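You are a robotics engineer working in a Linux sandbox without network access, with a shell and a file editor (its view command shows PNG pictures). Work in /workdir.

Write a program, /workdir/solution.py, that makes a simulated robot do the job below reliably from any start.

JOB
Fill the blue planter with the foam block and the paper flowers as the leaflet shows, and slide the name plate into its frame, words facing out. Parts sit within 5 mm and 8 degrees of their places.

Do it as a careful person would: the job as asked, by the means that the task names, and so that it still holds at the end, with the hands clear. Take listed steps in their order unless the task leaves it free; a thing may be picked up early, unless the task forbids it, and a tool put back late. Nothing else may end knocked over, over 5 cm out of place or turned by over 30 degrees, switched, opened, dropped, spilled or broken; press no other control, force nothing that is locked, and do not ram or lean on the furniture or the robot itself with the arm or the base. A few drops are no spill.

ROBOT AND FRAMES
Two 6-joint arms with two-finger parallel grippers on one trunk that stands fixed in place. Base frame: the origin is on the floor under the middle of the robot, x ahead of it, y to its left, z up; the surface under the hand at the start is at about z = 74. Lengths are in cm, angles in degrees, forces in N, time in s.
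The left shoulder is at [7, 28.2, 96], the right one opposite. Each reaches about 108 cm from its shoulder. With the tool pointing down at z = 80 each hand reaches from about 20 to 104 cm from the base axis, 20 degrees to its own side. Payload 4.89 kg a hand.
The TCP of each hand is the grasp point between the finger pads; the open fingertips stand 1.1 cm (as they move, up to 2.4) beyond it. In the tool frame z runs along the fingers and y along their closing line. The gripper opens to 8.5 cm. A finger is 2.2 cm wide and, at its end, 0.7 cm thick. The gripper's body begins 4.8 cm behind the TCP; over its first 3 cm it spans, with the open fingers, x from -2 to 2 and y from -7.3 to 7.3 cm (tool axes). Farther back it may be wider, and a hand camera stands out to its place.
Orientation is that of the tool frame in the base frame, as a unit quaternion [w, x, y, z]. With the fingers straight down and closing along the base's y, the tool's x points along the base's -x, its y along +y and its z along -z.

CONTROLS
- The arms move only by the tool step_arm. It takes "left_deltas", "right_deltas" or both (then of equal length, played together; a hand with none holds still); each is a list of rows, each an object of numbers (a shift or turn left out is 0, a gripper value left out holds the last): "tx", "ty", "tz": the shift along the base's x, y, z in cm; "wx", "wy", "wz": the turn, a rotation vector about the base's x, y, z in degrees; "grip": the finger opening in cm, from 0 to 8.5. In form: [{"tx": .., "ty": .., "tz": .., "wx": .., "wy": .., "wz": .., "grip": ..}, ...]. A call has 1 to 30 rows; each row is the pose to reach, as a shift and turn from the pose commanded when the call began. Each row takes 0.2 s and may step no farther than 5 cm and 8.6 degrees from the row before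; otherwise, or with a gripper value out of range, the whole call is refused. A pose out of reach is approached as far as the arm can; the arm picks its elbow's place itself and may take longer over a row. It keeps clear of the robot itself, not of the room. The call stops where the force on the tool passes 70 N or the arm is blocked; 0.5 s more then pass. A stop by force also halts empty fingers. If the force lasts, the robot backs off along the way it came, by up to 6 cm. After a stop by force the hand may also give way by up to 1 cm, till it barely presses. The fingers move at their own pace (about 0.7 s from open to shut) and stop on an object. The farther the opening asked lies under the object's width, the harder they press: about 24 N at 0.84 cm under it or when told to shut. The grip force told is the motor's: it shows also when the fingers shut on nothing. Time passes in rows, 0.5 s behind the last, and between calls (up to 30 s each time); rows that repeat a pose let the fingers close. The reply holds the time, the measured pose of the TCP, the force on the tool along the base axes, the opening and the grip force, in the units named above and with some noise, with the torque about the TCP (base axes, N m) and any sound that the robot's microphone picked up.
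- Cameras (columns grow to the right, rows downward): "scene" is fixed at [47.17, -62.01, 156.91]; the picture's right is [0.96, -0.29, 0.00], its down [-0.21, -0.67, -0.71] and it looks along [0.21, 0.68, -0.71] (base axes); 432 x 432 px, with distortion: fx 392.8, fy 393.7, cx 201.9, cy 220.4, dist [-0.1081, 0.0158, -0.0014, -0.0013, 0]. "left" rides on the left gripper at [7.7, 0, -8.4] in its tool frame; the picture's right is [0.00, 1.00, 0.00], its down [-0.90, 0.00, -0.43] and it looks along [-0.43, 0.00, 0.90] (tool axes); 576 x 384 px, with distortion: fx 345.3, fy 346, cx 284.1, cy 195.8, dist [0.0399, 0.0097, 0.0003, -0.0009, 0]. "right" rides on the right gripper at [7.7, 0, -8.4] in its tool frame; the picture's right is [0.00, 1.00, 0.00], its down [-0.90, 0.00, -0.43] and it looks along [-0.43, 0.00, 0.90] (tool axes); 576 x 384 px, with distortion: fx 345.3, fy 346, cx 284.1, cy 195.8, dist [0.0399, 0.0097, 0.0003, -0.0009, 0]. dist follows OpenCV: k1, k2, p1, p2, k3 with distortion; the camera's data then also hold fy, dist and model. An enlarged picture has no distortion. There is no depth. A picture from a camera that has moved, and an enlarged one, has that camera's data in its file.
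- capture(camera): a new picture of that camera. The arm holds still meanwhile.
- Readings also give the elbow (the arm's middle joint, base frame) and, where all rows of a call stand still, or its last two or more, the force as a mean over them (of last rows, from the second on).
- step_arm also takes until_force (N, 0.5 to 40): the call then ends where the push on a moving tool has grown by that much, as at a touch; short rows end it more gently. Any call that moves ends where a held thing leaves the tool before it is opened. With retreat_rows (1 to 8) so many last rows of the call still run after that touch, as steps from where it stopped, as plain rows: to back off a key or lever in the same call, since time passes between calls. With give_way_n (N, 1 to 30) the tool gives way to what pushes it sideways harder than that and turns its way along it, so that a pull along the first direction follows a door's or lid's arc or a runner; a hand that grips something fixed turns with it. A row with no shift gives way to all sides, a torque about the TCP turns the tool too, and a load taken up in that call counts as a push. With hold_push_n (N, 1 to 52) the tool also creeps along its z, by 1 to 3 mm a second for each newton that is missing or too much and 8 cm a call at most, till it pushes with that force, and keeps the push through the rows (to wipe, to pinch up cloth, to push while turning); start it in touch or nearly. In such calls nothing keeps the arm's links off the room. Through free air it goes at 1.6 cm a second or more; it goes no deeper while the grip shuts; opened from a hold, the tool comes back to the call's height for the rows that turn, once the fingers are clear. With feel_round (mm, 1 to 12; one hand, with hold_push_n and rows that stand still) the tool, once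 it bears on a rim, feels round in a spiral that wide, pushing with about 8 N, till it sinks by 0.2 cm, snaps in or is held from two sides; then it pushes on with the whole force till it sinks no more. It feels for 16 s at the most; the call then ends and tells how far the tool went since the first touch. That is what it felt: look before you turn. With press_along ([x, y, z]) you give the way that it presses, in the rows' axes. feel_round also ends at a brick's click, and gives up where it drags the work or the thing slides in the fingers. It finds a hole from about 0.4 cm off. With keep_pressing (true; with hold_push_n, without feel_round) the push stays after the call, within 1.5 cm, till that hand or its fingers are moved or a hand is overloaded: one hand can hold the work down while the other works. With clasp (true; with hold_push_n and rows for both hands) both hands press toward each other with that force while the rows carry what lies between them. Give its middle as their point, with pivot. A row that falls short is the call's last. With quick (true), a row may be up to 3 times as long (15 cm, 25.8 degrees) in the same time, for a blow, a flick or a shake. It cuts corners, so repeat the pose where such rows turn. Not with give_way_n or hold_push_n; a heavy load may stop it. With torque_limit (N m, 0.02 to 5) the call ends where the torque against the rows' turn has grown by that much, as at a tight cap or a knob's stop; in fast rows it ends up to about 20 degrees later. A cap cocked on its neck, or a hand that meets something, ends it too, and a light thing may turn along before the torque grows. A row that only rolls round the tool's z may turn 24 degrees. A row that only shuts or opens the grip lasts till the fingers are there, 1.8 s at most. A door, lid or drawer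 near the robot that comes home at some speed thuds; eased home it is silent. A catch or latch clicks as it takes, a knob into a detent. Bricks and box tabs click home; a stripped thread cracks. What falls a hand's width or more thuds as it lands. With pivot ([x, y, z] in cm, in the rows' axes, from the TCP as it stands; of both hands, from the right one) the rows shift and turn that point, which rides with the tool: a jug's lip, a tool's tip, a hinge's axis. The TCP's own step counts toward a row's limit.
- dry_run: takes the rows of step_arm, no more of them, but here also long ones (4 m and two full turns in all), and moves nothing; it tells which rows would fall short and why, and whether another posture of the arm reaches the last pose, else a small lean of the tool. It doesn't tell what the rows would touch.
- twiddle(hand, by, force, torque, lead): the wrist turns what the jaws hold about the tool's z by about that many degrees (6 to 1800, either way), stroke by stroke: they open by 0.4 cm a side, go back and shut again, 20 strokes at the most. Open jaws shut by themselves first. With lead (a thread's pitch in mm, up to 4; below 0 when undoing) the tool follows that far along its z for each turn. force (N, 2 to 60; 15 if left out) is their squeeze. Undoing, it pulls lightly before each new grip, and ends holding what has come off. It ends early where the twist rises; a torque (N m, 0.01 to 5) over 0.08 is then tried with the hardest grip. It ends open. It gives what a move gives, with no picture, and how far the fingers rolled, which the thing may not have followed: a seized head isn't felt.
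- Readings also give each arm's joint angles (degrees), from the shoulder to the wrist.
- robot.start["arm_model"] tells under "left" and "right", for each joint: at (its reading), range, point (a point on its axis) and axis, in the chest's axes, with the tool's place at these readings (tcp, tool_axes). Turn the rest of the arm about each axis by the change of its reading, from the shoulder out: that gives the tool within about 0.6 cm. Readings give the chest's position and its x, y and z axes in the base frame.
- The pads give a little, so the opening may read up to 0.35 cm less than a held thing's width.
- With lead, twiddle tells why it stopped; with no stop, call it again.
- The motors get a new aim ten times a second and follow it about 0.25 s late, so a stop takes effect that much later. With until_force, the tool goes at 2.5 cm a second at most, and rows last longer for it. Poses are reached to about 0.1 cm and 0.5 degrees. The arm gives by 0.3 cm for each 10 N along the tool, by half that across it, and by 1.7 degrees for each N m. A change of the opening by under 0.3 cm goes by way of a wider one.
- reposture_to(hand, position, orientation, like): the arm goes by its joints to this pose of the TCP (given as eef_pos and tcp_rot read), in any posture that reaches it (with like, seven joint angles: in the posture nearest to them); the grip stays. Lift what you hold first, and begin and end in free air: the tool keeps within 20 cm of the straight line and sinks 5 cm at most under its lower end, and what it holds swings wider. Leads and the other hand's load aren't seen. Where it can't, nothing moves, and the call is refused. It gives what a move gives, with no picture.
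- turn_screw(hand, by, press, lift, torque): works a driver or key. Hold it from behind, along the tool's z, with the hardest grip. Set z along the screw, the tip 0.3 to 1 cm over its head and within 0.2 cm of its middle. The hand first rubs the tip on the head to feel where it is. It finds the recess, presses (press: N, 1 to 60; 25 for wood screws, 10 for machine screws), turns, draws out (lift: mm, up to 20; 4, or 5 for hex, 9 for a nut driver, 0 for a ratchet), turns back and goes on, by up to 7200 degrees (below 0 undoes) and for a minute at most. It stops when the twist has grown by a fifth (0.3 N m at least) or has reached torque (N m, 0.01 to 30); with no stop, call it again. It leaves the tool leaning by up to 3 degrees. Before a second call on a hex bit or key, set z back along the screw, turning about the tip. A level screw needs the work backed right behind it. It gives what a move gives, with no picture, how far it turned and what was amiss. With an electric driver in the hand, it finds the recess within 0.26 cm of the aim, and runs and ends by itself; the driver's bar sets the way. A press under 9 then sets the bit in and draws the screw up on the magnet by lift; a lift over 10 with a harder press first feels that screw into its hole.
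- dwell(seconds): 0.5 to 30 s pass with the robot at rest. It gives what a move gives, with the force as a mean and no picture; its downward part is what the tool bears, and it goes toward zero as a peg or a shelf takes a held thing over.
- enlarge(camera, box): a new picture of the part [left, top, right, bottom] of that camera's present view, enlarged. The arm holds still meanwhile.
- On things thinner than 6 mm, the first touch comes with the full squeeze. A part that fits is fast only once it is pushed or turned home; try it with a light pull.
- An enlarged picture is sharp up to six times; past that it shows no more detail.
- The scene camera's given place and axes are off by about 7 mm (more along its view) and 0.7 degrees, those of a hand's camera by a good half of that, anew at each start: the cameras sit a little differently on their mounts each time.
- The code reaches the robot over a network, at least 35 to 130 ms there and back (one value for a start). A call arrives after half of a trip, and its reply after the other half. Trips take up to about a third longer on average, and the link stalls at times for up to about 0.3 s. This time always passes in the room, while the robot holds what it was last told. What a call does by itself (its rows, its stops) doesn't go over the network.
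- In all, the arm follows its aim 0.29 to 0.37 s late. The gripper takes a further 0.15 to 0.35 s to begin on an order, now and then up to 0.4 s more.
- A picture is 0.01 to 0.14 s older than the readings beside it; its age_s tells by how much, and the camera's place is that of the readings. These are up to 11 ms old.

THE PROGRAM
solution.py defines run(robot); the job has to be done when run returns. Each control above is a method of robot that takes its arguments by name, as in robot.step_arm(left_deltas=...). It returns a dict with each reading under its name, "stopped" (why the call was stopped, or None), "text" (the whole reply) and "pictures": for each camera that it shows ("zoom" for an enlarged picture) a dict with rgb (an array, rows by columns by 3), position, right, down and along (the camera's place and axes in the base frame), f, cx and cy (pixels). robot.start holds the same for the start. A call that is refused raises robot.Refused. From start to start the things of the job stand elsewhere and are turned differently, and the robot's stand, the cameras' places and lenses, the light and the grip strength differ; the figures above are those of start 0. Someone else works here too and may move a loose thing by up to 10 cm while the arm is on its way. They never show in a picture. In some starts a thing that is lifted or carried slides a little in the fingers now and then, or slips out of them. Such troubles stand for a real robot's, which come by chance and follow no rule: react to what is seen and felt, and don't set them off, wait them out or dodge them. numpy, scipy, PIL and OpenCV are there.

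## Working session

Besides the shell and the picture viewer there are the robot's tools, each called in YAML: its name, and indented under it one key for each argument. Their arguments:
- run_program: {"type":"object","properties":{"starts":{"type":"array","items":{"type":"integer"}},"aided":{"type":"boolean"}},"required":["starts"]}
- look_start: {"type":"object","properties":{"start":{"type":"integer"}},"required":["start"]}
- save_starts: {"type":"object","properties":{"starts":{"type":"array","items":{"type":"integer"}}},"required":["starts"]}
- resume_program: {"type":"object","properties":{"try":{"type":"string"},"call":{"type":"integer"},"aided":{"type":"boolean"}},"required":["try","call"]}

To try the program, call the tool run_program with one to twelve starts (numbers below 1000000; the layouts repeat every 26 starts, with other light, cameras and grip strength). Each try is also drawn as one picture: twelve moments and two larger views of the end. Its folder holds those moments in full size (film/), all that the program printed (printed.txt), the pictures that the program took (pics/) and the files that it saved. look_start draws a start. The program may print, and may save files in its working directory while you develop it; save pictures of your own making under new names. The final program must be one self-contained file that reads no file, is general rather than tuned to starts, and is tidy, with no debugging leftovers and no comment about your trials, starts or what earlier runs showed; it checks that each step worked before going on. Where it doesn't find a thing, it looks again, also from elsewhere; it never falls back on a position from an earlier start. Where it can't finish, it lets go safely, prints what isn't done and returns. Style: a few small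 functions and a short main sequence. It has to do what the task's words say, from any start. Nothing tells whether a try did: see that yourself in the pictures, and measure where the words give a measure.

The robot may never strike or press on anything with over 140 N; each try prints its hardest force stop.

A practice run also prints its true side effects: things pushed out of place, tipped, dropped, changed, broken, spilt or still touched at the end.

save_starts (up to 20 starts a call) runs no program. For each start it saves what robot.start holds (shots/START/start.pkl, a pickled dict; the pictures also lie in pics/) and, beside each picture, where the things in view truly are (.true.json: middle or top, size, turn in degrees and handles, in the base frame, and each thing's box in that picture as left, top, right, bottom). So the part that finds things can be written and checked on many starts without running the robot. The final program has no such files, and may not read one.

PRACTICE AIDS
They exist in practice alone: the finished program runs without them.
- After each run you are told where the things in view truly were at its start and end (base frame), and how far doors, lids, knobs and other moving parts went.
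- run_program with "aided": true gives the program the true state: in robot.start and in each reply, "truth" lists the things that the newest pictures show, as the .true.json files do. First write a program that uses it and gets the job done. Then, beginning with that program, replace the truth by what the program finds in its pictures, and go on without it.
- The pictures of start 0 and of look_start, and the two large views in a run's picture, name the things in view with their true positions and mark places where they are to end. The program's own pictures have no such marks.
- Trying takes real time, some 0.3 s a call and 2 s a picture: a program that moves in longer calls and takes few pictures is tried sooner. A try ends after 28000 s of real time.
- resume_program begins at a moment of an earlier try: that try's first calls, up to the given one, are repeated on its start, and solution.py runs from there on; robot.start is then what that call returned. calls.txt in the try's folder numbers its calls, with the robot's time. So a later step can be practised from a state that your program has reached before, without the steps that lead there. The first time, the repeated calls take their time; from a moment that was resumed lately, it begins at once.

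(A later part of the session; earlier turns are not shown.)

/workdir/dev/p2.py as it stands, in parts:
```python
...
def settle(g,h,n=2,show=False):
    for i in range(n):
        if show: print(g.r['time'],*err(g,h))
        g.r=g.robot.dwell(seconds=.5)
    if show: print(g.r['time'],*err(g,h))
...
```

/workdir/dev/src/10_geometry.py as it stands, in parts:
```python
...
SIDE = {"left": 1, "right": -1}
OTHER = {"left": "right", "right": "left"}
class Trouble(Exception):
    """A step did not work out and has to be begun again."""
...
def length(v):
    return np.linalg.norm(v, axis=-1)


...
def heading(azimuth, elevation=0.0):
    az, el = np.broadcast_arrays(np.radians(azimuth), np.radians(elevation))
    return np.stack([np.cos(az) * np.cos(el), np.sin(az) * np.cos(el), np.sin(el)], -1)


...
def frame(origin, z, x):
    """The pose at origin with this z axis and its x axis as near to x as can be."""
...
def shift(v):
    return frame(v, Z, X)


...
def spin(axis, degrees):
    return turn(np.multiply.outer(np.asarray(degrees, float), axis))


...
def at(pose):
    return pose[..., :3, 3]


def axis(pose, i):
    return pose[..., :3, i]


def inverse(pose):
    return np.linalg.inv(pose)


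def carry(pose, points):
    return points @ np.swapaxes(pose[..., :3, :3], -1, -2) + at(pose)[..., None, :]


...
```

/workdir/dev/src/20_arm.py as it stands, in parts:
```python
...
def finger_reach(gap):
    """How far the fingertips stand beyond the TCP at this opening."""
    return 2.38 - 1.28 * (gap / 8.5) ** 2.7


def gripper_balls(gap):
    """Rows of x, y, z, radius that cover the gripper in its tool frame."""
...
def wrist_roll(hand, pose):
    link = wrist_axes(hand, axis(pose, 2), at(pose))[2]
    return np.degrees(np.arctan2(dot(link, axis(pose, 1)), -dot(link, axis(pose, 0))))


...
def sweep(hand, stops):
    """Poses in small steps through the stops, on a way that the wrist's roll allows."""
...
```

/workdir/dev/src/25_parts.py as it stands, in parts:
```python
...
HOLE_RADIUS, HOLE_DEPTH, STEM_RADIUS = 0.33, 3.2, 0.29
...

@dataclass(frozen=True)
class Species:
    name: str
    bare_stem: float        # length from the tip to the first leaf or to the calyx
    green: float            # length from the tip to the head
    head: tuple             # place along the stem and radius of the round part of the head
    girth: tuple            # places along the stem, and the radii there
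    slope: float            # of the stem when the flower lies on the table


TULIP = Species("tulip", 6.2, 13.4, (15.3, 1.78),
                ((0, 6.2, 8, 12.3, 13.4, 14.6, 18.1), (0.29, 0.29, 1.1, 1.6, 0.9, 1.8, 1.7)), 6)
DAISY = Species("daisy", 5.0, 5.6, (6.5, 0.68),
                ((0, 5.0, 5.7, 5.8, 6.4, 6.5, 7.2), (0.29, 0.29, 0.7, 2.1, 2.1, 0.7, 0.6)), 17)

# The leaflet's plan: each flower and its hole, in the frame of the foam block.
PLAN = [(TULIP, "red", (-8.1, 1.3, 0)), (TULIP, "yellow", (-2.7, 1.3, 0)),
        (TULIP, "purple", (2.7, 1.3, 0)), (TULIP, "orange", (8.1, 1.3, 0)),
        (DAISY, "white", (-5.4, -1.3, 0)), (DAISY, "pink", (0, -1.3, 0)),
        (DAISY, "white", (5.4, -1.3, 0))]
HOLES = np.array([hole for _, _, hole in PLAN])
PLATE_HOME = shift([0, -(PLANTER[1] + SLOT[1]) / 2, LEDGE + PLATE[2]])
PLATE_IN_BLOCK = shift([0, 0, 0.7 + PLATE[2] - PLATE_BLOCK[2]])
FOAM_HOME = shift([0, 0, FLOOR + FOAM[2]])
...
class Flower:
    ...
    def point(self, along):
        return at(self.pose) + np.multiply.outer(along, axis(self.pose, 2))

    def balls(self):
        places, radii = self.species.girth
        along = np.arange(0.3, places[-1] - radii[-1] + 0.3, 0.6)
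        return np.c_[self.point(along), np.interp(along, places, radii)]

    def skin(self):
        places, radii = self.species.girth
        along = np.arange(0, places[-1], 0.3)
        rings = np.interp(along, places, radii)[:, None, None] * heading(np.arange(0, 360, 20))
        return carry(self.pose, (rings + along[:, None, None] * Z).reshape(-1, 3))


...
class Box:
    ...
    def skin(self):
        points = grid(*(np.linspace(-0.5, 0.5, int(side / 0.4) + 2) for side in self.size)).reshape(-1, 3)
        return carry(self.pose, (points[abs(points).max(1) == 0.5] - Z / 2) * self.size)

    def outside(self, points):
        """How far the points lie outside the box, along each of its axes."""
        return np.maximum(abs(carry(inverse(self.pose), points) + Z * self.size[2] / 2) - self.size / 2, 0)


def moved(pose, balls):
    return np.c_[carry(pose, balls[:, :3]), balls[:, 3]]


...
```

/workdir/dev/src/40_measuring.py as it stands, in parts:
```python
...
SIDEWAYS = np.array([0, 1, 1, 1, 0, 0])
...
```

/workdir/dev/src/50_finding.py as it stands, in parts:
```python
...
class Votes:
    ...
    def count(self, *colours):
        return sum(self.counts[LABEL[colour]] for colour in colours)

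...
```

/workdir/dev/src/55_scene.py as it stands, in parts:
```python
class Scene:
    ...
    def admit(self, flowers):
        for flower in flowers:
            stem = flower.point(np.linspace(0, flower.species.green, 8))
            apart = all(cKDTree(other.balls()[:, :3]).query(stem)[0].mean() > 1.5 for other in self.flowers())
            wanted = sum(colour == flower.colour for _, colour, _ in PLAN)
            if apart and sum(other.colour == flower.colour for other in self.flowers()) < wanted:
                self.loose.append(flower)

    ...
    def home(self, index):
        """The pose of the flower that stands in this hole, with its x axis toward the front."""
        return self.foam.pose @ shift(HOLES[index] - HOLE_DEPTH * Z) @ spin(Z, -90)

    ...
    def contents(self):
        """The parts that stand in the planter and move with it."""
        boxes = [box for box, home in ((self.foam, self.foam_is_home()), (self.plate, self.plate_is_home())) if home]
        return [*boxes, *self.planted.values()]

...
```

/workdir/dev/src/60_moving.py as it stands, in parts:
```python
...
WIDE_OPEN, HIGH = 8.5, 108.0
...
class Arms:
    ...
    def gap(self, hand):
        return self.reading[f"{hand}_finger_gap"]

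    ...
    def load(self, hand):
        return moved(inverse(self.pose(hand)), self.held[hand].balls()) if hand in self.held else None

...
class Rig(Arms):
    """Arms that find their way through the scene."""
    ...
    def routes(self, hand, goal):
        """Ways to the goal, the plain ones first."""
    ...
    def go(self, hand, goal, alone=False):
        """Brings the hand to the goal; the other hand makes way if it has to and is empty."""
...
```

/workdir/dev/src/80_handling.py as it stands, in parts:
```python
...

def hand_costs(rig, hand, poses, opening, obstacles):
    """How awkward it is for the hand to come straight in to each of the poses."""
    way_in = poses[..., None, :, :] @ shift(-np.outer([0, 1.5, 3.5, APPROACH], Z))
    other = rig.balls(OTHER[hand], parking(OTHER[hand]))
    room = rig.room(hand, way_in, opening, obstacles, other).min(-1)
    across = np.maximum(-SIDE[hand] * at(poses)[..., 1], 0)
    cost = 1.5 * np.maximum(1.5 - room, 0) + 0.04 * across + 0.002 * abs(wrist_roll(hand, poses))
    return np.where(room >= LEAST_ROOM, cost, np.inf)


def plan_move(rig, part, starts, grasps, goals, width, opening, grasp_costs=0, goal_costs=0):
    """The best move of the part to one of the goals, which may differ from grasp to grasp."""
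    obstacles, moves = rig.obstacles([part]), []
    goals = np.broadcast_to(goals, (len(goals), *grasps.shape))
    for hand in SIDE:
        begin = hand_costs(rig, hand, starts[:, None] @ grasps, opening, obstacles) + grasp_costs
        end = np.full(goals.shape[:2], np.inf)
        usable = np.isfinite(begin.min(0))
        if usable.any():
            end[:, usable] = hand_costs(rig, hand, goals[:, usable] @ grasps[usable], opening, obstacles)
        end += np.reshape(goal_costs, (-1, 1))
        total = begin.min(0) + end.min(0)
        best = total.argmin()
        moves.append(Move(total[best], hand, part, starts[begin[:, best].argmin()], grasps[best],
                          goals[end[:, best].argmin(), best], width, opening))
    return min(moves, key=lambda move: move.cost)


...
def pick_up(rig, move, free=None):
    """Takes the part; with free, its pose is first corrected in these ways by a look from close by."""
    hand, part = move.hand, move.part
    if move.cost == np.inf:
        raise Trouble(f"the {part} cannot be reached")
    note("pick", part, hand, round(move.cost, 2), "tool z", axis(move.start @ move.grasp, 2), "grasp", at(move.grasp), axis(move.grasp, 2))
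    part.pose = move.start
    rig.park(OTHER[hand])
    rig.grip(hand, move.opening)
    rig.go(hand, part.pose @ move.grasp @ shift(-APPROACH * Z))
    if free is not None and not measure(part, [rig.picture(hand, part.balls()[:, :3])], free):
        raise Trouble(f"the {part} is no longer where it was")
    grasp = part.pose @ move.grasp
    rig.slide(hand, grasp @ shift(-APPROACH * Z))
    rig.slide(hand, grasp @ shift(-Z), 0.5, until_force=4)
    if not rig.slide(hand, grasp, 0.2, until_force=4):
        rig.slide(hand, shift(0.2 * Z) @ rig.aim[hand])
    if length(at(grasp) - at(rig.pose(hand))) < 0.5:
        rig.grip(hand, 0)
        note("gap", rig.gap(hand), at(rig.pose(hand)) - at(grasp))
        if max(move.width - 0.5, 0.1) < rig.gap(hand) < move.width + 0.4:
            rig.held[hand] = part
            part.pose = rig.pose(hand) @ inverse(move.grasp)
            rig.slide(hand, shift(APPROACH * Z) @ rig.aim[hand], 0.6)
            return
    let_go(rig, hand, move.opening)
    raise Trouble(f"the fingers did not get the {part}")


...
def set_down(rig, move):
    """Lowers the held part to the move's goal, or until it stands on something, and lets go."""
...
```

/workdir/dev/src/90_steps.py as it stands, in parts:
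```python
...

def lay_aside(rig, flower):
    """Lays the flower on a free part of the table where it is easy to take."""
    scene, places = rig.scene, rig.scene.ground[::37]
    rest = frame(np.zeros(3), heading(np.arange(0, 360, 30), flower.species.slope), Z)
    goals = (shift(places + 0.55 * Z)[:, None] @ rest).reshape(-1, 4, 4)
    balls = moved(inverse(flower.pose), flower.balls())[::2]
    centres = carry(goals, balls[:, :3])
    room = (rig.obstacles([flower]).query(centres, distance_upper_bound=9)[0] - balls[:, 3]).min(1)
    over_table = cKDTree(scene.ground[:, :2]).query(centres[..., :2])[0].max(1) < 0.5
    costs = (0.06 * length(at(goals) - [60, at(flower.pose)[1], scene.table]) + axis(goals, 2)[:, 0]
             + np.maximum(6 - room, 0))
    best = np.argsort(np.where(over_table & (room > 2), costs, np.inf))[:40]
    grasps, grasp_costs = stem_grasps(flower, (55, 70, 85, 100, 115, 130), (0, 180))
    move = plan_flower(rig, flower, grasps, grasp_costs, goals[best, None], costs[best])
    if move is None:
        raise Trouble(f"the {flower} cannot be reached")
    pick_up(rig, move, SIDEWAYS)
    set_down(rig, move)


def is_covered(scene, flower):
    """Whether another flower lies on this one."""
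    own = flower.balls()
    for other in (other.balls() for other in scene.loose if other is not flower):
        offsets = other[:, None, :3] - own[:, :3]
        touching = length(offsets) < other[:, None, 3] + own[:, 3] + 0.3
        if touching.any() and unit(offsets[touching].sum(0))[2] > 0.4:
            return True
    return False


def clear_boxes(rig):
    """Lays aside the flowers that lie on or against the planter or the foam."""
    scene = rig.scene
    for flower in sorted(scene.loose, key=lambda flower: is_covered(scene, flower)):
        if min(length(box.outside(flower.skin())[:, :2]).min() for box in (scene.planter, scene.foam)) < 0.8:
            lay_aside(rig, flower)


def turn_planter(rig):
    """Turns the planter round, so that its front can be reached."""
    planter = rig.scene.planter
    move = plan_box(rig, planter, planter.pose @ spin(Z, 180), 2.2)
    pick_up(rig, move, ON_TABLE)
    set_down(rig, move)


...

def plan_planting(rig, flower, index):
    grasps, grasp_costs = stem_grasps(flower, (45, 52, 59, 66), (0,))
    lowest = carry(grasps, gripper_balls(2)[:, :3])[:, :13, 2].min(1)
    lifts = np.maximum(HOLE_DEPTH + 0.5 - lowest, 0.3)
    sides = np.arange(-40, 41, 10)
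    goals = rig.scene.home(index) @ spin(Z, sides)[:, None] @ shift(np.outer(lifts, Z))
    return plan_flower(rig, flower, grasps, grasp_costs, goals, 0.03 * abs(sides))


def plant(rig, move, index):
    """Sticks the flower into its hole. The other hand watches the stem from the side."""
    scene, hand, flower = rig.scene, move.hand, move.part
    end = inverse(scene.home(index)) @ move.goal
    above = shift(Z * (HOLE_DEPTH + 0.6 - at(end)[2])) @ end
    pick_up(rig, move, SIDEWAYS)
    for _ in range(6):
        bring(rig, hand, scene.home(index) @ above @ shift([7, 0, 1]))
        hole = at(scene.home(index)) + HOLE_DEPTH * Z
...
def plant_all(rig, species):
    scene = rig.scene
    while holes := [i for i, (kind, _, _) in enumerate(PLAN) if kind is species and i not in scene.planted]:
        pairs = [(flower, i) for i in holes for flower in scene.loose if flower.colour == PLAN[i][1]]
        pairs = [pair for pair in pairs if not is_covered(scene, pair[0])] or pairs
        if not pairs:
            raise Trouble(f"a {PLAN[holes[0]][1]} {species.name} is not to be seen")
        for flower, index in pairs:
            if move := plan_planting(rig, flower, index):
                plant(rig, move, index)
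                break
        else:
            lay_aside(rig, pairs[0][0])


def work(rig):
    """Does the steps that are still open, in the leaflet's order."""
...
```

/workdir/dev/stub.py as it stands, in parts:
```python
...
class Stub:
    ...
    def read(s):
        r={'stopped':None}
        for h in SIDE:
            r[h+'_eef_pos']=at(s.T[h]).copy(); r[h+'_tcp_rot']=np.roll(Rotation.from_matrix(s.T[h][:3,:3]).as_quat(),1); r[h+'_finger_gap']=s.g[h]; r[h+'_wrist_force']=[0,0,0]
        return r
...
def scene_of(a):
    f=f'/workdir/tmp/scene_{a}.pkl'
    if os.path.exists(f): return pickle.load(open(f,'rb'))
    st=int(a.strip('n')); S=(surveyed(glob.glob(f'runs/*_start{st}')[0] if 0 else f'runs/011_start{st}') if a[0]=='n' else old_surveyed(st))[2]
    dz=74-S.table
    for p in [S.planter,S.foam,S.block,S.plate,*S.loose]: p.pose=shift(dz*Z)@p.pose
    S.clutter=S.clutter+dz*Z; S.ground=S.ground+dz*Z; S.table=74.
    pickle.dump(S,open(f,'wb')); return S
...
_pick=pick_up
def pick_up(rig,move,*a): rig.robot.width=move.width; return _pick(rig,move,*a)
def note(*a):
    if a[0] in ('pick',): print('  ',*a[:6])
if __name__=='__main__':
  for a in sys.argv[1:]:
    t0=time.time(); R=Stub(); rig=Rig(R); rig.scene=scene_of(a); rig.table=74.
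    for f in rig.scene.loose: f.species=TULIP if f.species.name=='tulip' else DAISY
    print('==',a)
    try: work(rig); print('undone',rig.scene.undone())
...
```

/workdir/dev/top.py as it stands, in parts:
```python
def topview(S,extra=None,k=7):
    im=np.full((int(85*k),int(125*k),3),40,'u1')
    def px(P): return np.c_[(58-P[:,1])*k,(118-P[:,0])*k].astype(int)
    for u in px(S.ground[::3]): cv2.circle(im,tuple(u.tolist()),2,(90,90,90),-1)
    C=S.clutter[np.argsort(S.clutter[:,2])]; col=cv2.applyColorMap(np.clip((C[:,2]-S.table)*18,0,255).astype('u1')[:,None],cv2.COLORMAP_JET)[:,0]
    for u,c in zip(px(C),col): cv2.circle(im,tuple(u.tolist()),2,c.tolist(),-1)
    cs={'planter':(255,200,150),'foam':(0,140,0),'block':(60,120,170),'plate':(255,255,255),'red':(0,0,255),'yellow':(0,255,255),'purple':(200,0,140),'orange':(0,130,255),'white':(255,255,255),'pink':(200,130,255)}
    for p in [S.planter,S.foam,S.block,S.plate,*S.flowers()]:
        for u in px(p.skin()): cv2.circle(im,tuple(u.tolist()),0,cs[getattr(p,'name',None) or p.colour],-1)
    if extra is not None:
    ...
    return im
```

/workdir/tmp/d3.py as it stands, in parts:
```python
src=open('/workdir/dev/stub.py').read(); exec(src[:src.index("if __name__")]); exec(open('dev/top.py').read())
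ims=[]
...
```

View /workdir/tmp/a.png

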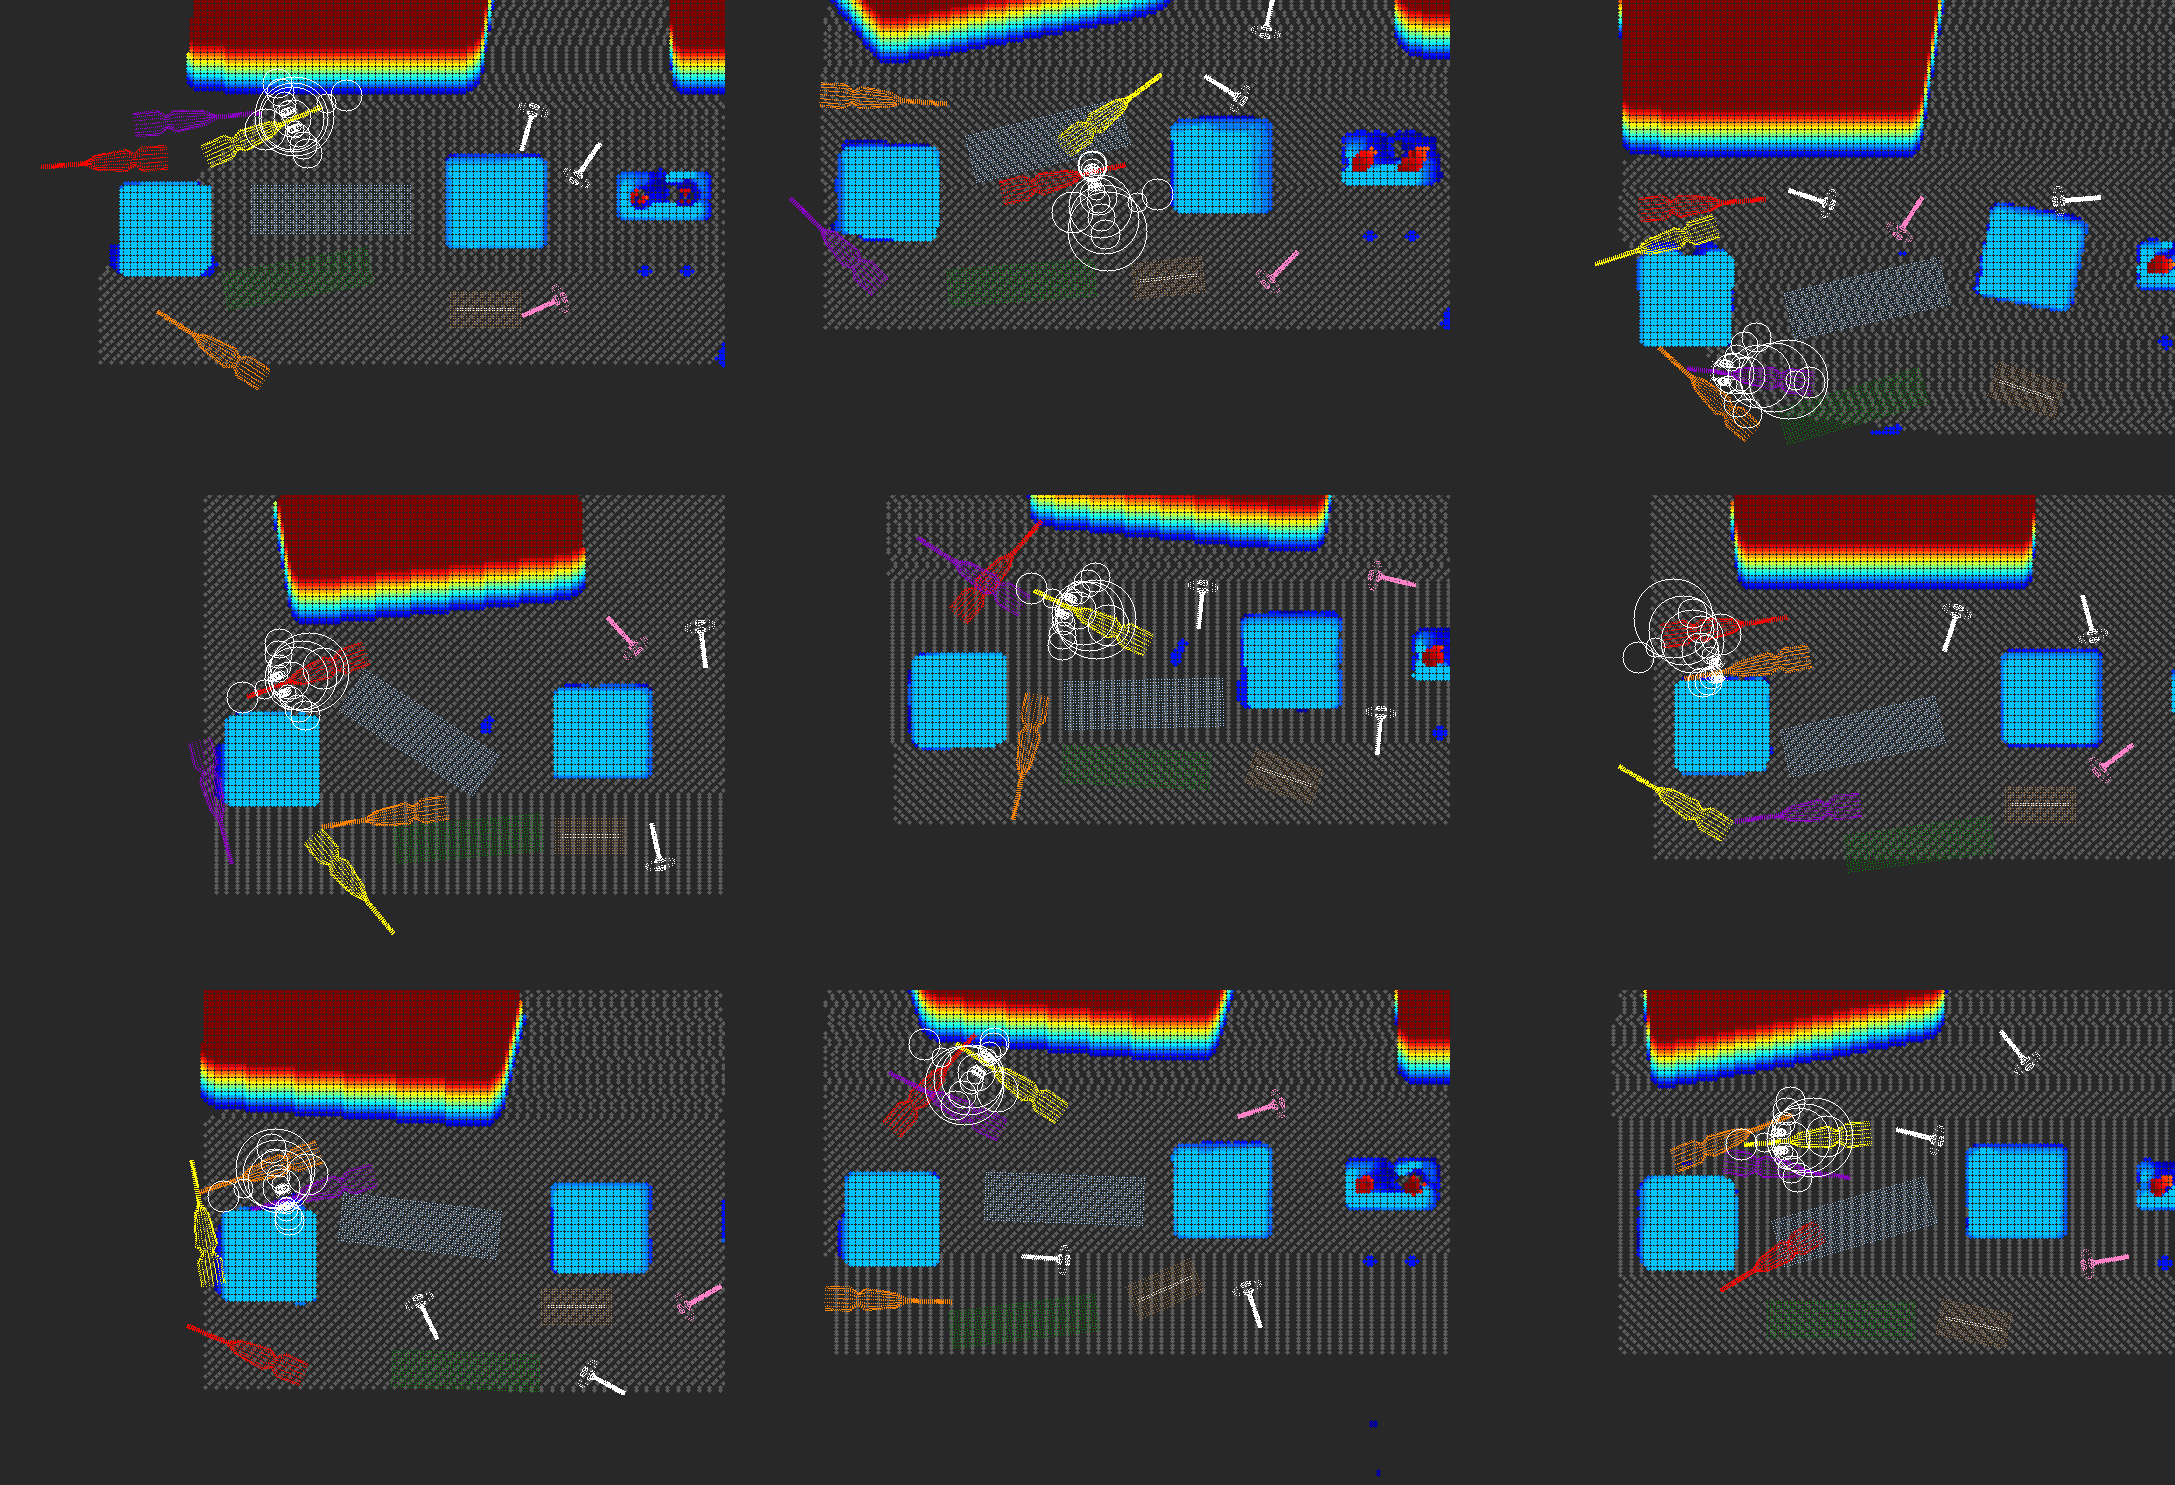

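```bash
cd /workdir && cat > dev/ed.py <<'E'
def sub(f,a,b):
    f='/workdir/dev/src/'+f; s=open(f).read(); assert s.count(a)>=1,(f,a); open(f,'w').write(s.replace(a,b))
def cut(f,a,b,new):
    f='/workdir/dev/src/'+f; s=open(f).read(); i=s.index(a); j=s.index(b,i) if b else len(s); open(f,'w').write(s[:i]+new+s[j:])
E
python3 - <<'E'
exec(open('/workdir/dev/ed.py').read())
sub('25_parts.py','''    slope: float            # of the stem when the flower lies on the table
''','''    slope: float            # of the stem when the flower lies on the table
    handles: tuple          # other places to take it by than the bare stem: place, least and most width
''')
sub('25_parts.py',"0.9, 1.8, 1.7)), 6)","0.9, 1.8, 1.7)),\n                6, ((15.7, 3.2, 3.6), (10.0, 0.6, 3.0), (7.5, 0.6, 1.9)))")
sub('25_parts.py',"2.1, 0.7, 0.6)), 17)","2.1, 0.7, 0.6)),\n                17, ((6.1, 3.6, 4.3),))")
sub('25_parts.py','''    def balls(self):
        places, radii = self.species.girth''','''    def settle(self, table):
        """Keeps the stem's tip from lying under the table top."""
        tip, head = at(self.pose).copy(), self.point(self.species.head[0])
        tip[2] = max(tip[2], table + 0.25)
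        self.pose = frame(tip, head - tip, axis(self.pose, 0))

    def balls(self):
        places, radii = self.species.girth''')
sub('55_scene.py','''                self.loose.append(flower)''','''                flower.settle(self.table)
                self.loose.append(flower)''')
cut('80_handling.py','@dataclass','def hand_costs','''@dataclass
class Grasps:
    """Ways to take a part at one place."""
    poses: np.ndarray       # of the tool, in the part's frame
    costs: np.ndarray
    widths: tuple           # the least and the most that the fingers may find there
    opening: float


@dataclass
class Move:
    """How a part is to be taken and where it is to be let go."""
    cost: float
    hand: str
    part: object
    start: np.ndarray       # the part's pose, or one that looks the same
    goal: np.ndarray
    grasp: np.ndarray
    widths: tuple
    opening: float


''')
cut('80_handling.py','def plan_move','def pick_up','''def plan_move(rig, part, starts, grasps, goals, start_costs=0, goal_costs=0):
    """The best move of the part to one of the goals, or None. The goals may differ from grasp to grasp."""
    obstacles, moves = rig.obstacles([part]), []
    goals = np.broadcast_to(goals, (len(goals), *grasps.poses.shape))
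    for hand in SIDE:
        begin = hand_costs(rig, hand, starts[:, None] @ grasps.poses, grasps.opening, obstacles)
        usable = np.isfinite(begin.min(0))
        if usable.any():
            poses, ends = grasps.poses[usable], goals[:, usable]
            begin = begin[:, usable] + np.reshape(start_costs, (-1, 1))
            end = hand_costs(rig, hand, ends @ poses, grasps.opening, obstacles) + np.reshape(goal_costs, (-1, 1))
            total = begin.min(0) + end.min(0) + grasps.costs[usable]
            best = total.argmin()
            moves.append(Move(total[best], hand, part, starts[begin[:, best].argmin()],
                              ends[end[:, best].argmin(), best], poses[best], grasps.widths, grasps.opening))
    return min((move for move in moves if move.cost < np.inf), key=lambda move: move.cost, default=None)


def plan_box(rig, box, goal, depth):
    """The move of a box that is gripped from above, so deep and as near its middle as can be."""
    width, offsets = box.size[1], np.repeat([0, -0.15, 0.15, -0.3, 0.3], 2) * box.size[0]
    poses = frame(np.outer(offsets, X) + Z * (finger_reach(width) - depth), -Z, X) @ spin(Z, [0, 180] * 5)
    for spare in (1.7, 0.9):
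        grasps = Grasps(poses, 0.5 * abs(offsets), (width, width), min(width + spare, WIDE_OPEN))
        if move := plan_move(rig, box, box.pose[None], grasps, goal[None, None]):
            return move
    raise Trouble(f"the {box} cannot be reached")


def flower_grasps(flower, slants, rolls, handle, spare):
    """Grasps at a handle, or else as high on the bare stem as leaves and petals allow."""
    along, *widths = handle or (None, 2 * STEM_RADIUS, 2 * STEM_RADIUS)
    places, radii = np.array(flower.species.girth)[:, 1:]
    own, opening = moved(inverse(flower.pose), flower.balls()), widths[1] + spare
    poses, costs = [], []
    for slant, depth, roll in product(slants, (0.6, 1.0) if handle else (0, 0.15, 0.3, 0.5), rolls):
        cos, sin = np.cos(np.radians(slant)), np.sin(np.radians(slant))
        place = along if handle else np.min(places - (1.35 + radii * abs(cos)) / sin)
        way = -(cos * Z + sin * X)
        pose = frame(place * Z + (depth - finger_reach(opening)) * way, way, -Z) @ spin(Z, roll)
        body = moved(pose, gripper_balls(opening)[-7:])[:, None]
        if np.min(length(own[:, :3] - body[..., :3]) - own[:, 3] - body[..., 3]) > 0:
            poses.append(pose)
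            costs.append(-4 * depth - 0.5 * place)
    return Grasps(np.array(poses), np.array(costs), widths, opening)


def plan_flower(rig, flower, grasps, goals, goal_costs):
    sides = np.arange(-180, 180, 12)
    starts = frame(at(flower.pose), axis(flower.pose, 2), Z + 0.01 * X) @ spin(Z, sides)
    return plan_move(rig, flower, starts, grasps, goals, 0.02 * abs(sides), goal_costs)


''')
sub('80_handling.py','''    if move.cost == np.inf:
        raise Trouble(f"the {part} cannot be reached")
    note("pick"''','''    note("pick"''')
sub('80_handling.py',"max(move.width - 0.5, 0.1) < rig.gap(hand) < move.width + 0.4","max(move.widths[0] - 0.5, 0.1) < rig.gap(hand) < move.widths[1] + 0.4")
cut('90_steps.py','def lay_aside','def is_covered','''def free_places(rig, flower):
    """Poses in which the flower could lie and be taken for planting, and their costs."""
    scene, obstacles = rig.scene, rig.obstacles([flower])
    rest = frame(np.zeros(3), heading(np.arange(0, 360, 20), flower.species.slope), Z)
    poses = (shift(scene.ground[::37] + 0.5 * Z)[:, None] @ rest).reshape(-1, 4, 4)
    balls = moved(inverse(flower.pose), flower.balls())[::2]
    centres = carry(poses, balls[:, :3])
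    room = np.minimum(obstacles.query(centres, distance_upper_bound=6)[0] - balls[:, 3], 4).min(1)
    over_table = cKDTree(scene.ground[:, :2]).query(centres[..., :2])[0].max(1) < 0.5
    costs = 0.05 * length(at(poses) - at(scene.planter.pose) + 12 * X) - room
    costs[~over_table | (room < 0.8)] = np.inf
    best = np.argsort(costs)[:600]
    grasp = flower_grasps(flower, [59], [0], None, 1.4).poses[1]
    costs = costs[best] + np.min([hand_costs(rig, hand, poses[best] @ grasp, 2, obstacles) for hand in SIDE], 0)
    order = np.argsort(costs)[:120:3]
    return poses[best[order]], costs[order]


def lay_aside(rig, flowers):
    """Lays one of the flowers, or else one that lies close to them, on a free part of the table."""
    crowd = cKDTree(np.vstack([flower.skin() for flower in flowers]))
    near = [f for f in rig.scene.loose if f not in flowers and crowd.query(f.skin())[0].min() < 2.5]
    for flower in sorted(flowers + near, key=lambda flower: is_covered(rig.scene, flower)):
        goals, costs = free_places(rig, flower)
        for spare, handle in product((1.4, 0.7), (None, *flower.species.handles)):
            grasps = flower_grasps(flower, (55, 70, 85, 100, 115, 130), (0, 180), handle, spare)
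            if move := plan_flower(rig, flower, grasps, goals[:, None], costs):
                pick_up(rig, move, SIDEWAYS)
                return set_down(rig, move)
    raise Trouble(f"the {flowers[0]} cannot be reached")


''')
cut('90_steps.py','def clear_boxes','def turn_planter','''def clear_boxes(rig, margin):
    """Lays aside the flowers that lie on the foam, or on the planter or within this margin of it."""
    scene = rig.scene
    outlines = [Box("", box.size + 2 * spare * (X + Y), box.pose) for box, spare in ((scene.planter, margin), (scene.foam, -0.3))]
    for _ in PLAN:
        flowers = [f for f in scene.loose if any(length(box.outside(f.skin())[:, :2]).min() == 0 for box in outlines)]
        if flowers:
            lay_aside(rig, flowers)


''')
cut('90_steps.py','def plan_planting','def plant(','''def plan_planting(rig, flower, index):
    sides = np.arange(-40, 41, 10)
    for spare in (1.4, 0.7):
        grasps = flower_grasps(flower, (45, 52, 59, 66), [0], None, spare)
        lowest = carry(grasps.poses, gripper_balls(grasps.opening)[:13, :3])[..., 2].min(1)
        lifts = np.maximum(HOLE_DEPTH + 0.5 - lowest, 0.3)
        goals = rig.scene.home(index) @ spin(Z, sides)[:, None] @ shift(np.outer(lifts, Z))
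        if move := plan_flower(rig, flower, grasps, goals, 0.03 * abs(sides)):
            return move


''')
sub('90_steps.py',"lay_aside(rig, pairs[0][0])","lay_aside(rig, [flower for flower, _ in pairs])")
sub('90_steps.py','''    clear_boxes(rig)
    if axis(scene.planter.pose, 1)[0] < 0.3 and not scene.contents():
''','''    faces_away = axis(scene.planter.pose, 1)[0] < 0.3 and not scene.contents()
    clear_boxes(rig, 0.8 if faces_away else -0.3)
    if faces_away:
''')
s=open('/workdir/dev/stub.py').read()
s=s.replace("rig.robot.width=move.width","rig.robot.width=move.widths[1]").replace("print('  ',*a[:6])","print('  ',*a[1:4],a[5],'s',round((a[7]+2.3*a[8])[2],1))").replace("else DAISY\n","else DAISY; f.settle(74.)\n")
open('/workdir/dev/stub.py','w').write(s)
E
(timeout 500 python3 dev/stub.py 0 n15 n21 n22 n25 1 2 5 > tmp/o1.txt 2>&1 & timeout 500 python3 dev/stub.py 6 9 10 12 13 14 17 19 > tmp/o2.txt 2>&1; wait); cat tmp/o1.txt tmp/o2.txt | grep -v "foam z" | awk '/^   /{printf "%s%s/%s/%s ", substr($1,1,2),substr($2,1,1),substr($3,1,1),$NF; next}{print}' | cut -c1-250
```

```text
== 0
plr/1/-1.2 fol/1/-1.6 yet/l/4.4 put/l/4.5 ort/l/4.5 ret/l/4.6 whd/r/2.7 pid/r/3.2 whd/r/3.2 undone []
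calls 154 rows 1950 cpu 11
== n15
plr/2/-1.2 for/1/-1.6 put/l/4.6 TROUBLE there is no free way for the left arm ['<module>', 'work', 'plant_all', 'plant', 'bring', 'go']
calls 45 rows 568 cpu 6
== n21
yet/r/4.8 plr/1/-1.2 fol/1/-1.6 yet/l/4.4 ort/l/4.6 put/l/4.8 put/l/4.4 TROUBLE the red tulip cannot be reached ['<module>', 'work', 'plant_all', 'lay_aside']
calls 113 rows 1363 cpu 21
== n22
ort/l/4.9 pll/0/-2.8 pll/2/-1.2 fol/1/-1.6 ret/l/4.5 yet/l/4.4 put/l/4.5 ort/l/4.3 whd/r/2.5 pid/r/2.7 whd/r/3.6 whd/l/2.7 undone []
calls 201 rows 2591 cpu 11
== n25
yet/r/4.8 plr/1/-1.2 for/2/-1.6 ret/r/4.6 yet/r/4.4 put/l/4.6 ort/l/4.6 whd/r/3.3 whd/r/3.6 whd/r/3.2 TROUBLE the pink daisy cannot be reached ['<module>', 'work', 'plant_all', 'lay_aside']
calls 162 rows 1924 cpu 17
== 1
plr/1/-1.2 for/1/-1.6 ret/l/4.8 ret/r/4.4 put/r/15.6 put/r/4.4 TROUBLE there is no free way for the right arm ['<module>', 'work', 'plant_all', 'plant', 'bring', 'go']
calls 90 rows 1050 cpu 14
== 2
ret/l/4.8 plr/0/-2.8 plr/1/-1.2 for/1/-1.6 ret/l/4.3 yet/r/4.5 ort/l/4.6 put/l/4.8 put/l/4.4 whd/r/3.2 pid/r/3.2 whd/r/2.7 undone []
calls 191 rows 2359 cpu 13
== 5
plr/3/-2.8 plr/1/-1.2 for/2/-1.6 ret/l/4.4 put/l/4.6 ort/r/4.6 yet/l/4.8 yet/r/4.4 whd/r/3.2 pid/r/3.2 whd/r/3.2 undone []
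calls 179 rows 2292 cpu 11
== 6
plr/0/-2.8 plr/1/-1.2 for/1/-1.6 ret/l/4.6 yet/l/4.6 put/r/4.6 TROUBLE there is no free way for the right arm ['<module>', 'work', 'plant_all', 'plant', 'pick_up', 'pick_up', 'go']
calls 86 rows 1071 cpu 6
== 9
ort/l/4.8 TROUBLE the purple tulip cannot be reached ['<module>', 'work', 'clear_boxes', 'lay_aside']
calls 13 rows 140 cpu 10
== 10
plr/1/-1.2 fol/1/-1.6 ret/l/4.4 ort/l/4.6 yet/l/4.8 yet/l/4.4 put/l/4.8 put/l/4.4 whd/r/2.7 pid/r/3.2 TROUBLE there is no free way for the right arm ['<module>', 'work', 'plant_all', 'plant', 'bring', 'go']
calls 150 rows 1843 cpu 14
== 12
plr/1/-1.2 for/1/-1.6 ret/r/4.6 yet/r/4.4 ort/l/4.8 ort/r/4.2 put/l/4.8 put/r/4.3 whd/r/2.7 pid/r/3.3 pid/r/2.2 whd/r/3.6 whd/r/2.2 undone []
calls 212 rows 2600 cpu 15
== 13
ret/l/4.8 plr/1/-1.2 for/1/-1.6 ret/r/4.4 yet/r/4.5 ort/l/4.6 put/l/9.7 put/r/4.3 whd/r/2.7 pid/r/3.2 whd/r/3.2 undone []
calls 187 rows 2409 cpu 14
== 14
plr/1/-1.2 for/1/-1.6 put/l/4.6 TROUBLE there is no free way for the left arm ['<module>', 'work', 'plant_all', 'plant', 'bring', 'go']
calls 40 rows 451 cpu 4
== 17
ret/r/4.8 plr/1/-1.2 for/1/-1.6 ret/r/4.4 yet/l/4.5 put/l/4.6 ort/l/4.8 ort/r/4.4 whd/l/3.3 whd/r/3.2 pid/r/3.6 pid/r/3.2 undone []
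calls 196 rows 2377 cpu 15
== 19
ret/l/4.8 yet/r/4.2 plr/0/-2.8 plr/1/-1.2 for/1/-1.6 ret/l/4.5 yet/r/4.3 put/l/4.6 ort/r/4.4 whd/r/3.2 pid/l/3.2 TROUBLE a white daisy is not to be seen ['<module>', 'work', 'plant_all']
calls 189 rows 2211 cpu 9
```

```bash
cd /workdir && cat > tmp/d4.py <<'E'
src=open('/workdir/dev/stub.py').read(); exec(src[:src.index("if __name__")]); exec(open('dev/top.py').read())
def note(*a): pass
def why(rig,hand,goal):
    ob=rig.obstacles(); other=rig.balls(OTHER[hand])
    print(' start',at(rig.aim[hand]),axis(rig.aim[hand],2),'roll',wrist_roll(hand,rig.aim[hand]).round(),'goal',at(goal),axis(goal,2),wrist_roll(hand,goal).round(),'other',at(rig.pose(OTHER[hand])))
    for stops in islice(rig.routes(hand,goal),5):
        poses=np.concatenate([[rig.aim[hand]],sweep(hand,stops)]); r=rig.room(hand,poses,rig.gap(hand),ob,other,rig.load(hand))
        print('  ',np.round(r,1).tolist())
for a in sys.argv[1:]:
    R=Stub(); rig=Rig(R); rig.scene=scene_of(a); rig.table=74.
    for f in rig.scene.loose: f.species=TULIP if f.species.name=='tulip' else DAISY; f.settle(74.)
    print('==',a)
    try: work(rig)
    except Trouble as e:
        fr={f.f_code.co_name:f.f_locals for f,_ in traceback.walk_tb(e.__traceback__)}; print(e)
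        if 'go' in fr: why(rig,fr['go']['hand'],fr['go']['goal'])
E
(python3 tmp/d4.py n15 1 6 > tmp/o1.txt 2>&1 & python3 tmp/d4.py 10 14 > tmp/o2.txt 2>&1; wait); cat tmp/o1.txt tmp/o2.txt | sed 's/, /,/g; s/3\.0,/3,/g' | cut -c1-230
```

```text
== n15
there is no free way for the left arm
 start [73.33 -5.02 82.79] [-0.1   0.3  -0.95] roll 43.0 goal [54.91 -6.47 86.89] [ 0.91 -0.08 -0.41] -19.0 other [ 40. -48. 108.]
   [3,3,3,3,3,2.6,2.2,-9.0,-9.0,-9.0,-9.0,-9.0,-9.0,-9.0,-9.0,-9.0,-9.0,-9.0,-9.0,-9.0,-9.0,-9.0,-9.0,-9.0,-9.0,-9.0,-9.0,-9.0,-9.0,-9.0,-9.0]
   [3,3,3,3,3,3,3,3,3,3,3,3,3,3,3,3,3,3,3,3,3,3,3,3,3,3,3,3,3,3,3,3,3,3,-9.0]
   [3,3,3,3,3,3,3,3,3,3,3,3,3,3,3,3,3,3,3,3,3,3,3,3,3,3,3,3,3,3,3,3,3,3,3,3,3,3,-9.0]
   [3,3,3,3,3,3,3,3,3,3,3,3,3,3,3,3,3,3,3,3,3,3,3,3,3,3,3,3,3,3,3,3,3,3,3,3,3,3,3,3,3,3,3,3,3,3,-9.0]
   [3,3,3,3,3,3,3,3,3,3,3,3,3,3,3,3,3,3,3,3,3,3,3,3,3,3,3,3,3,3,3,3,3,3,3,3,3,3,3,3,3,3,3,3,3,3,3,3,3,3,-9.0]
== 1
there is no free way for the right arm
 start [50.12 -8.57 82.74] [ 0.04  0.31 -0.95] roll 117.0 goal [ 54.45 -12.98  86.75] [ 0.89  0.21 -0.41] 3.0 other [ 40.  48. 108.]
   [3,3,3,3,3,3,3,3,3,3,3,3,3,3,3,3,3,3,3,3,-9.0,-9.0,-9.0,-9.0,-9.0,-9.0,-9.0,-9.0,-9.0,-9.0,-9.0,-9.0,-9.0,-9.0,-9.0,-9.0,-9.0,-9.0,-9.0,-9.0]
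   [3,3,3,3,3,3,3,3,3,3,3,3,3,3,3,3,3,3,3,3,3,3,3,3,3,3,3,3,3,3,3,3,3,3,3,-9.0,-9.0,-9.0,-9.0,-9.0,-9.0,-9.0,-9.0,-9.0]
   [3,3,3,3,3,3,3,3,3,3,3,3,3,3,3,3,3,3,3,3,3,3,3,3,3,3,3,3,3,3,3,3,3,3,3,3,3,3,3,3,3,-9.0,-9.0,-9.0,-9.0,-9.0,-9.0,-9.0]
   [3,3,3,3,3,3,3,3,3,3,3,3,3,3,3,3,3,3,3,3,3,3,3,3,3,3,3,3,3,3,3,3,3,3,3,3,3,3,3,3,3,3,3,3,3,3,3,-9.0,-9.0,-9.0,-9.0,-9.0,-9.0,-9.0,-9.0]
   [3,3,3,3,3,3,3,3,3,3,3,3,3,3,3,3,3,3,3,3,3,3,3,3,3,3,3,3,3,3,3,3,3,3,3,3,3,3,3,3,3,3,3,3,3,3,3,3,3,3,3,3,3,3,3,-9.0,-9.0,-9.0,-9.0,-9.0,-9.0,-9.0,-9.0,-9.0]
== 6
there is no free way for the right arm
 start [ 65.55 -17.66  99.88] [-0.08  0.58 -0.81] roll -66.0 goal [58.11  3.03 82.51] [-0.05  0.31 -0.95] 107.0 other [ 40.  48. 108.]
   [3,3,3,3,3,3,3,3,3,3,3,3,3,3,3,3,3,3,3,3,3,3,3,3,3,2.9,2.6,2.3,2.1,1.6,1.2,0.8,0.5,0.3,0.2,0.1,0.1,0.1,0.2,0.2,0.4,0.6,0.9]
   [3,3,3,3,3,3,3,3,3,3,3,3,3,3,3,3,3,3,3,3,3,3,3,3,3,3,3,3,3,3,2.8,2.4,2.1,1.9,1.7,1.6,1.6,1.6,1.4,1.2,1.0,0.9,0.9,0.9,0.8,0.7,0.9]
   [3,3,3,3,3,3,3,3,3,3,3,3,3,3,3,3,3,3,3,3,3,3,3,3,3,3,3,3,3,3,3,3,3,3,3,3,3,3,3,3,3,3,3,3,3,3,2.1,1.0,0.8,0.7,0.9]
   [3,3,3,3,3,3,3,3,3,3,3,3,3,3,3,3,3,3,3,3,3,3,3,3,3,3,3,3,3,3,3,3,3,3,3,3,3,3,3,3,3,3,3,3,3,3,3,3,3,3,2.7,1.3,0.8,0.7,0.9]
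   [3,3,3,3,3,3,3,3,3,3,3,3,3,3,3,3,3,3,3,3,3,3,3,3,3,3,3,3,3,3,3,3,3,3,3,3,3,3,3,3,3,3,3,3,3,3,3,3,3,3,3,3,3,3,3,3,2.6,1.3,0.8,0.7,0.9]
== 10
there is no free way for the right arm
 start [ 86.76 -25.91  83.04] [-0.06  0.15 -0.99] roll 71.0 goal [63.88  2.76 85.54] [ 0.91 -0.03 -0.41] 19.0 other [ 40.  48. 108.]
   [3,3,3,3,2.4,2.2,1.8,1.7,1.7,1.7,1.8,1.4,-0.3,-1.6,-1.6,-1.1,-0.4,-0.4,-1.3,-1.5,-0.7,0.4,1.3,1.7,2.4,3,3,-9.0]
   [3,3,3,3,3,3,3,3,3,3,3,3,3,2.8,1.5,0.7,0.4,0.8,1.8,1.3,1.2,1.6,2.5,3,3,3,3,3,3,3,3,-9.0]
   [3,3,3,3,3,3,3,3,3,3,3,3,3,3,3,3,3,3,3,3,3,2.9,2.2,1.8,1.8,2.2,3,3,3,3,3,3,3,3,3,3,-9.0]
   [3,3,3,3,3,3,3,3,3,3,3,3,3,3,3,3,3,3,3,3,3,3,3,3,3,3,3,3,3,3,3,3,3,3,3,3,3,3,3,3,3,3,-9.0]
   [3,3,3,3,3,3,3,3,3,3,3,3,3,3,3,3,3,3,3,3,3,3,3,3,3,3,3,3,3,3,3,3,3,3,3,3,3,3,3,3,3,3,3,3,3,3,3,3,-9.0]
== 14
there is no free way for the left arm
 start [42.22 -1.08 82.84] [ 0.05  0.37 -0.93] roll 53.0 goal [ 60.17 -10.27  86.89] [ 0.91 -0.07 -0.41] -19.0 other [ 40. -48. 108.]
   [3,-9.0,-9.0,-9.0,-9.0,-9.0,-9.0,-9.0,-9.0,-9.0,-9.0,-9.0,-9.0,-9.0,-9.0,-9.0,-9.0,-9.0,-9.0,-9.0,-9.0,-9.0,-9.0,-9.0,-9.0,-9.0,-9.0,-9.0,-9.0,-9.0,-9.0,-9.0]
   [3,3,3,3,-9.0,-9.0,-9.0,-9.0,-9.0,-9.0,-9.0,-9.0,-9.0,-9.0,-9.0,-9.0,-9.0,-9.0,-9.0,-9.0,-9.0,-9.0,-9.0,-9.0,3,3,3,3,3,3,3,3,3,3,3,-9.0]
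   [3,3,3,3,3,3,3,3,-9.0,-9.0,-9.0,-9.0,-9.0,-9.0,-9.0,-9.0,-9.0,-9.0,-9.0,-9.0,-9.0,-9.0,-9.0,-9.0,-9.0,-9.0,-9.0,-9.0,3,3,3,3,3,3,3,3,3,3,3,-9.0]
   [3,3,3,3,3,3,3,3,3,3,3,-9.0,-9.0,-9.0,-9.0,-9.0,-9.0,-9.0,-9.0,-9.0,-9.0,-9.0,-9.0,-9.0,-9.0,-9.0,-9.0,-9.0,-9.0,-9.0,-9.0,3,3,3,3,3,3,3,3,3,3,3,3,3,3,3,-9.0]
   [3,3,3,3,3,3,3,3,3,3,3,3,3,3,-9.0,-9.0,-9.0,-9.0,-9.0,-9.0,-9.0,-9.0,-9.0,-9.0,-9.0,-9.0,-9.0,-9.0,-9.0,-9.0,-9.0,-9.0,-9.0,-9.0,3,3,3,3,3,3,3,3,3,3,3,3,3,3,3,3,3,3,-9.0]
```

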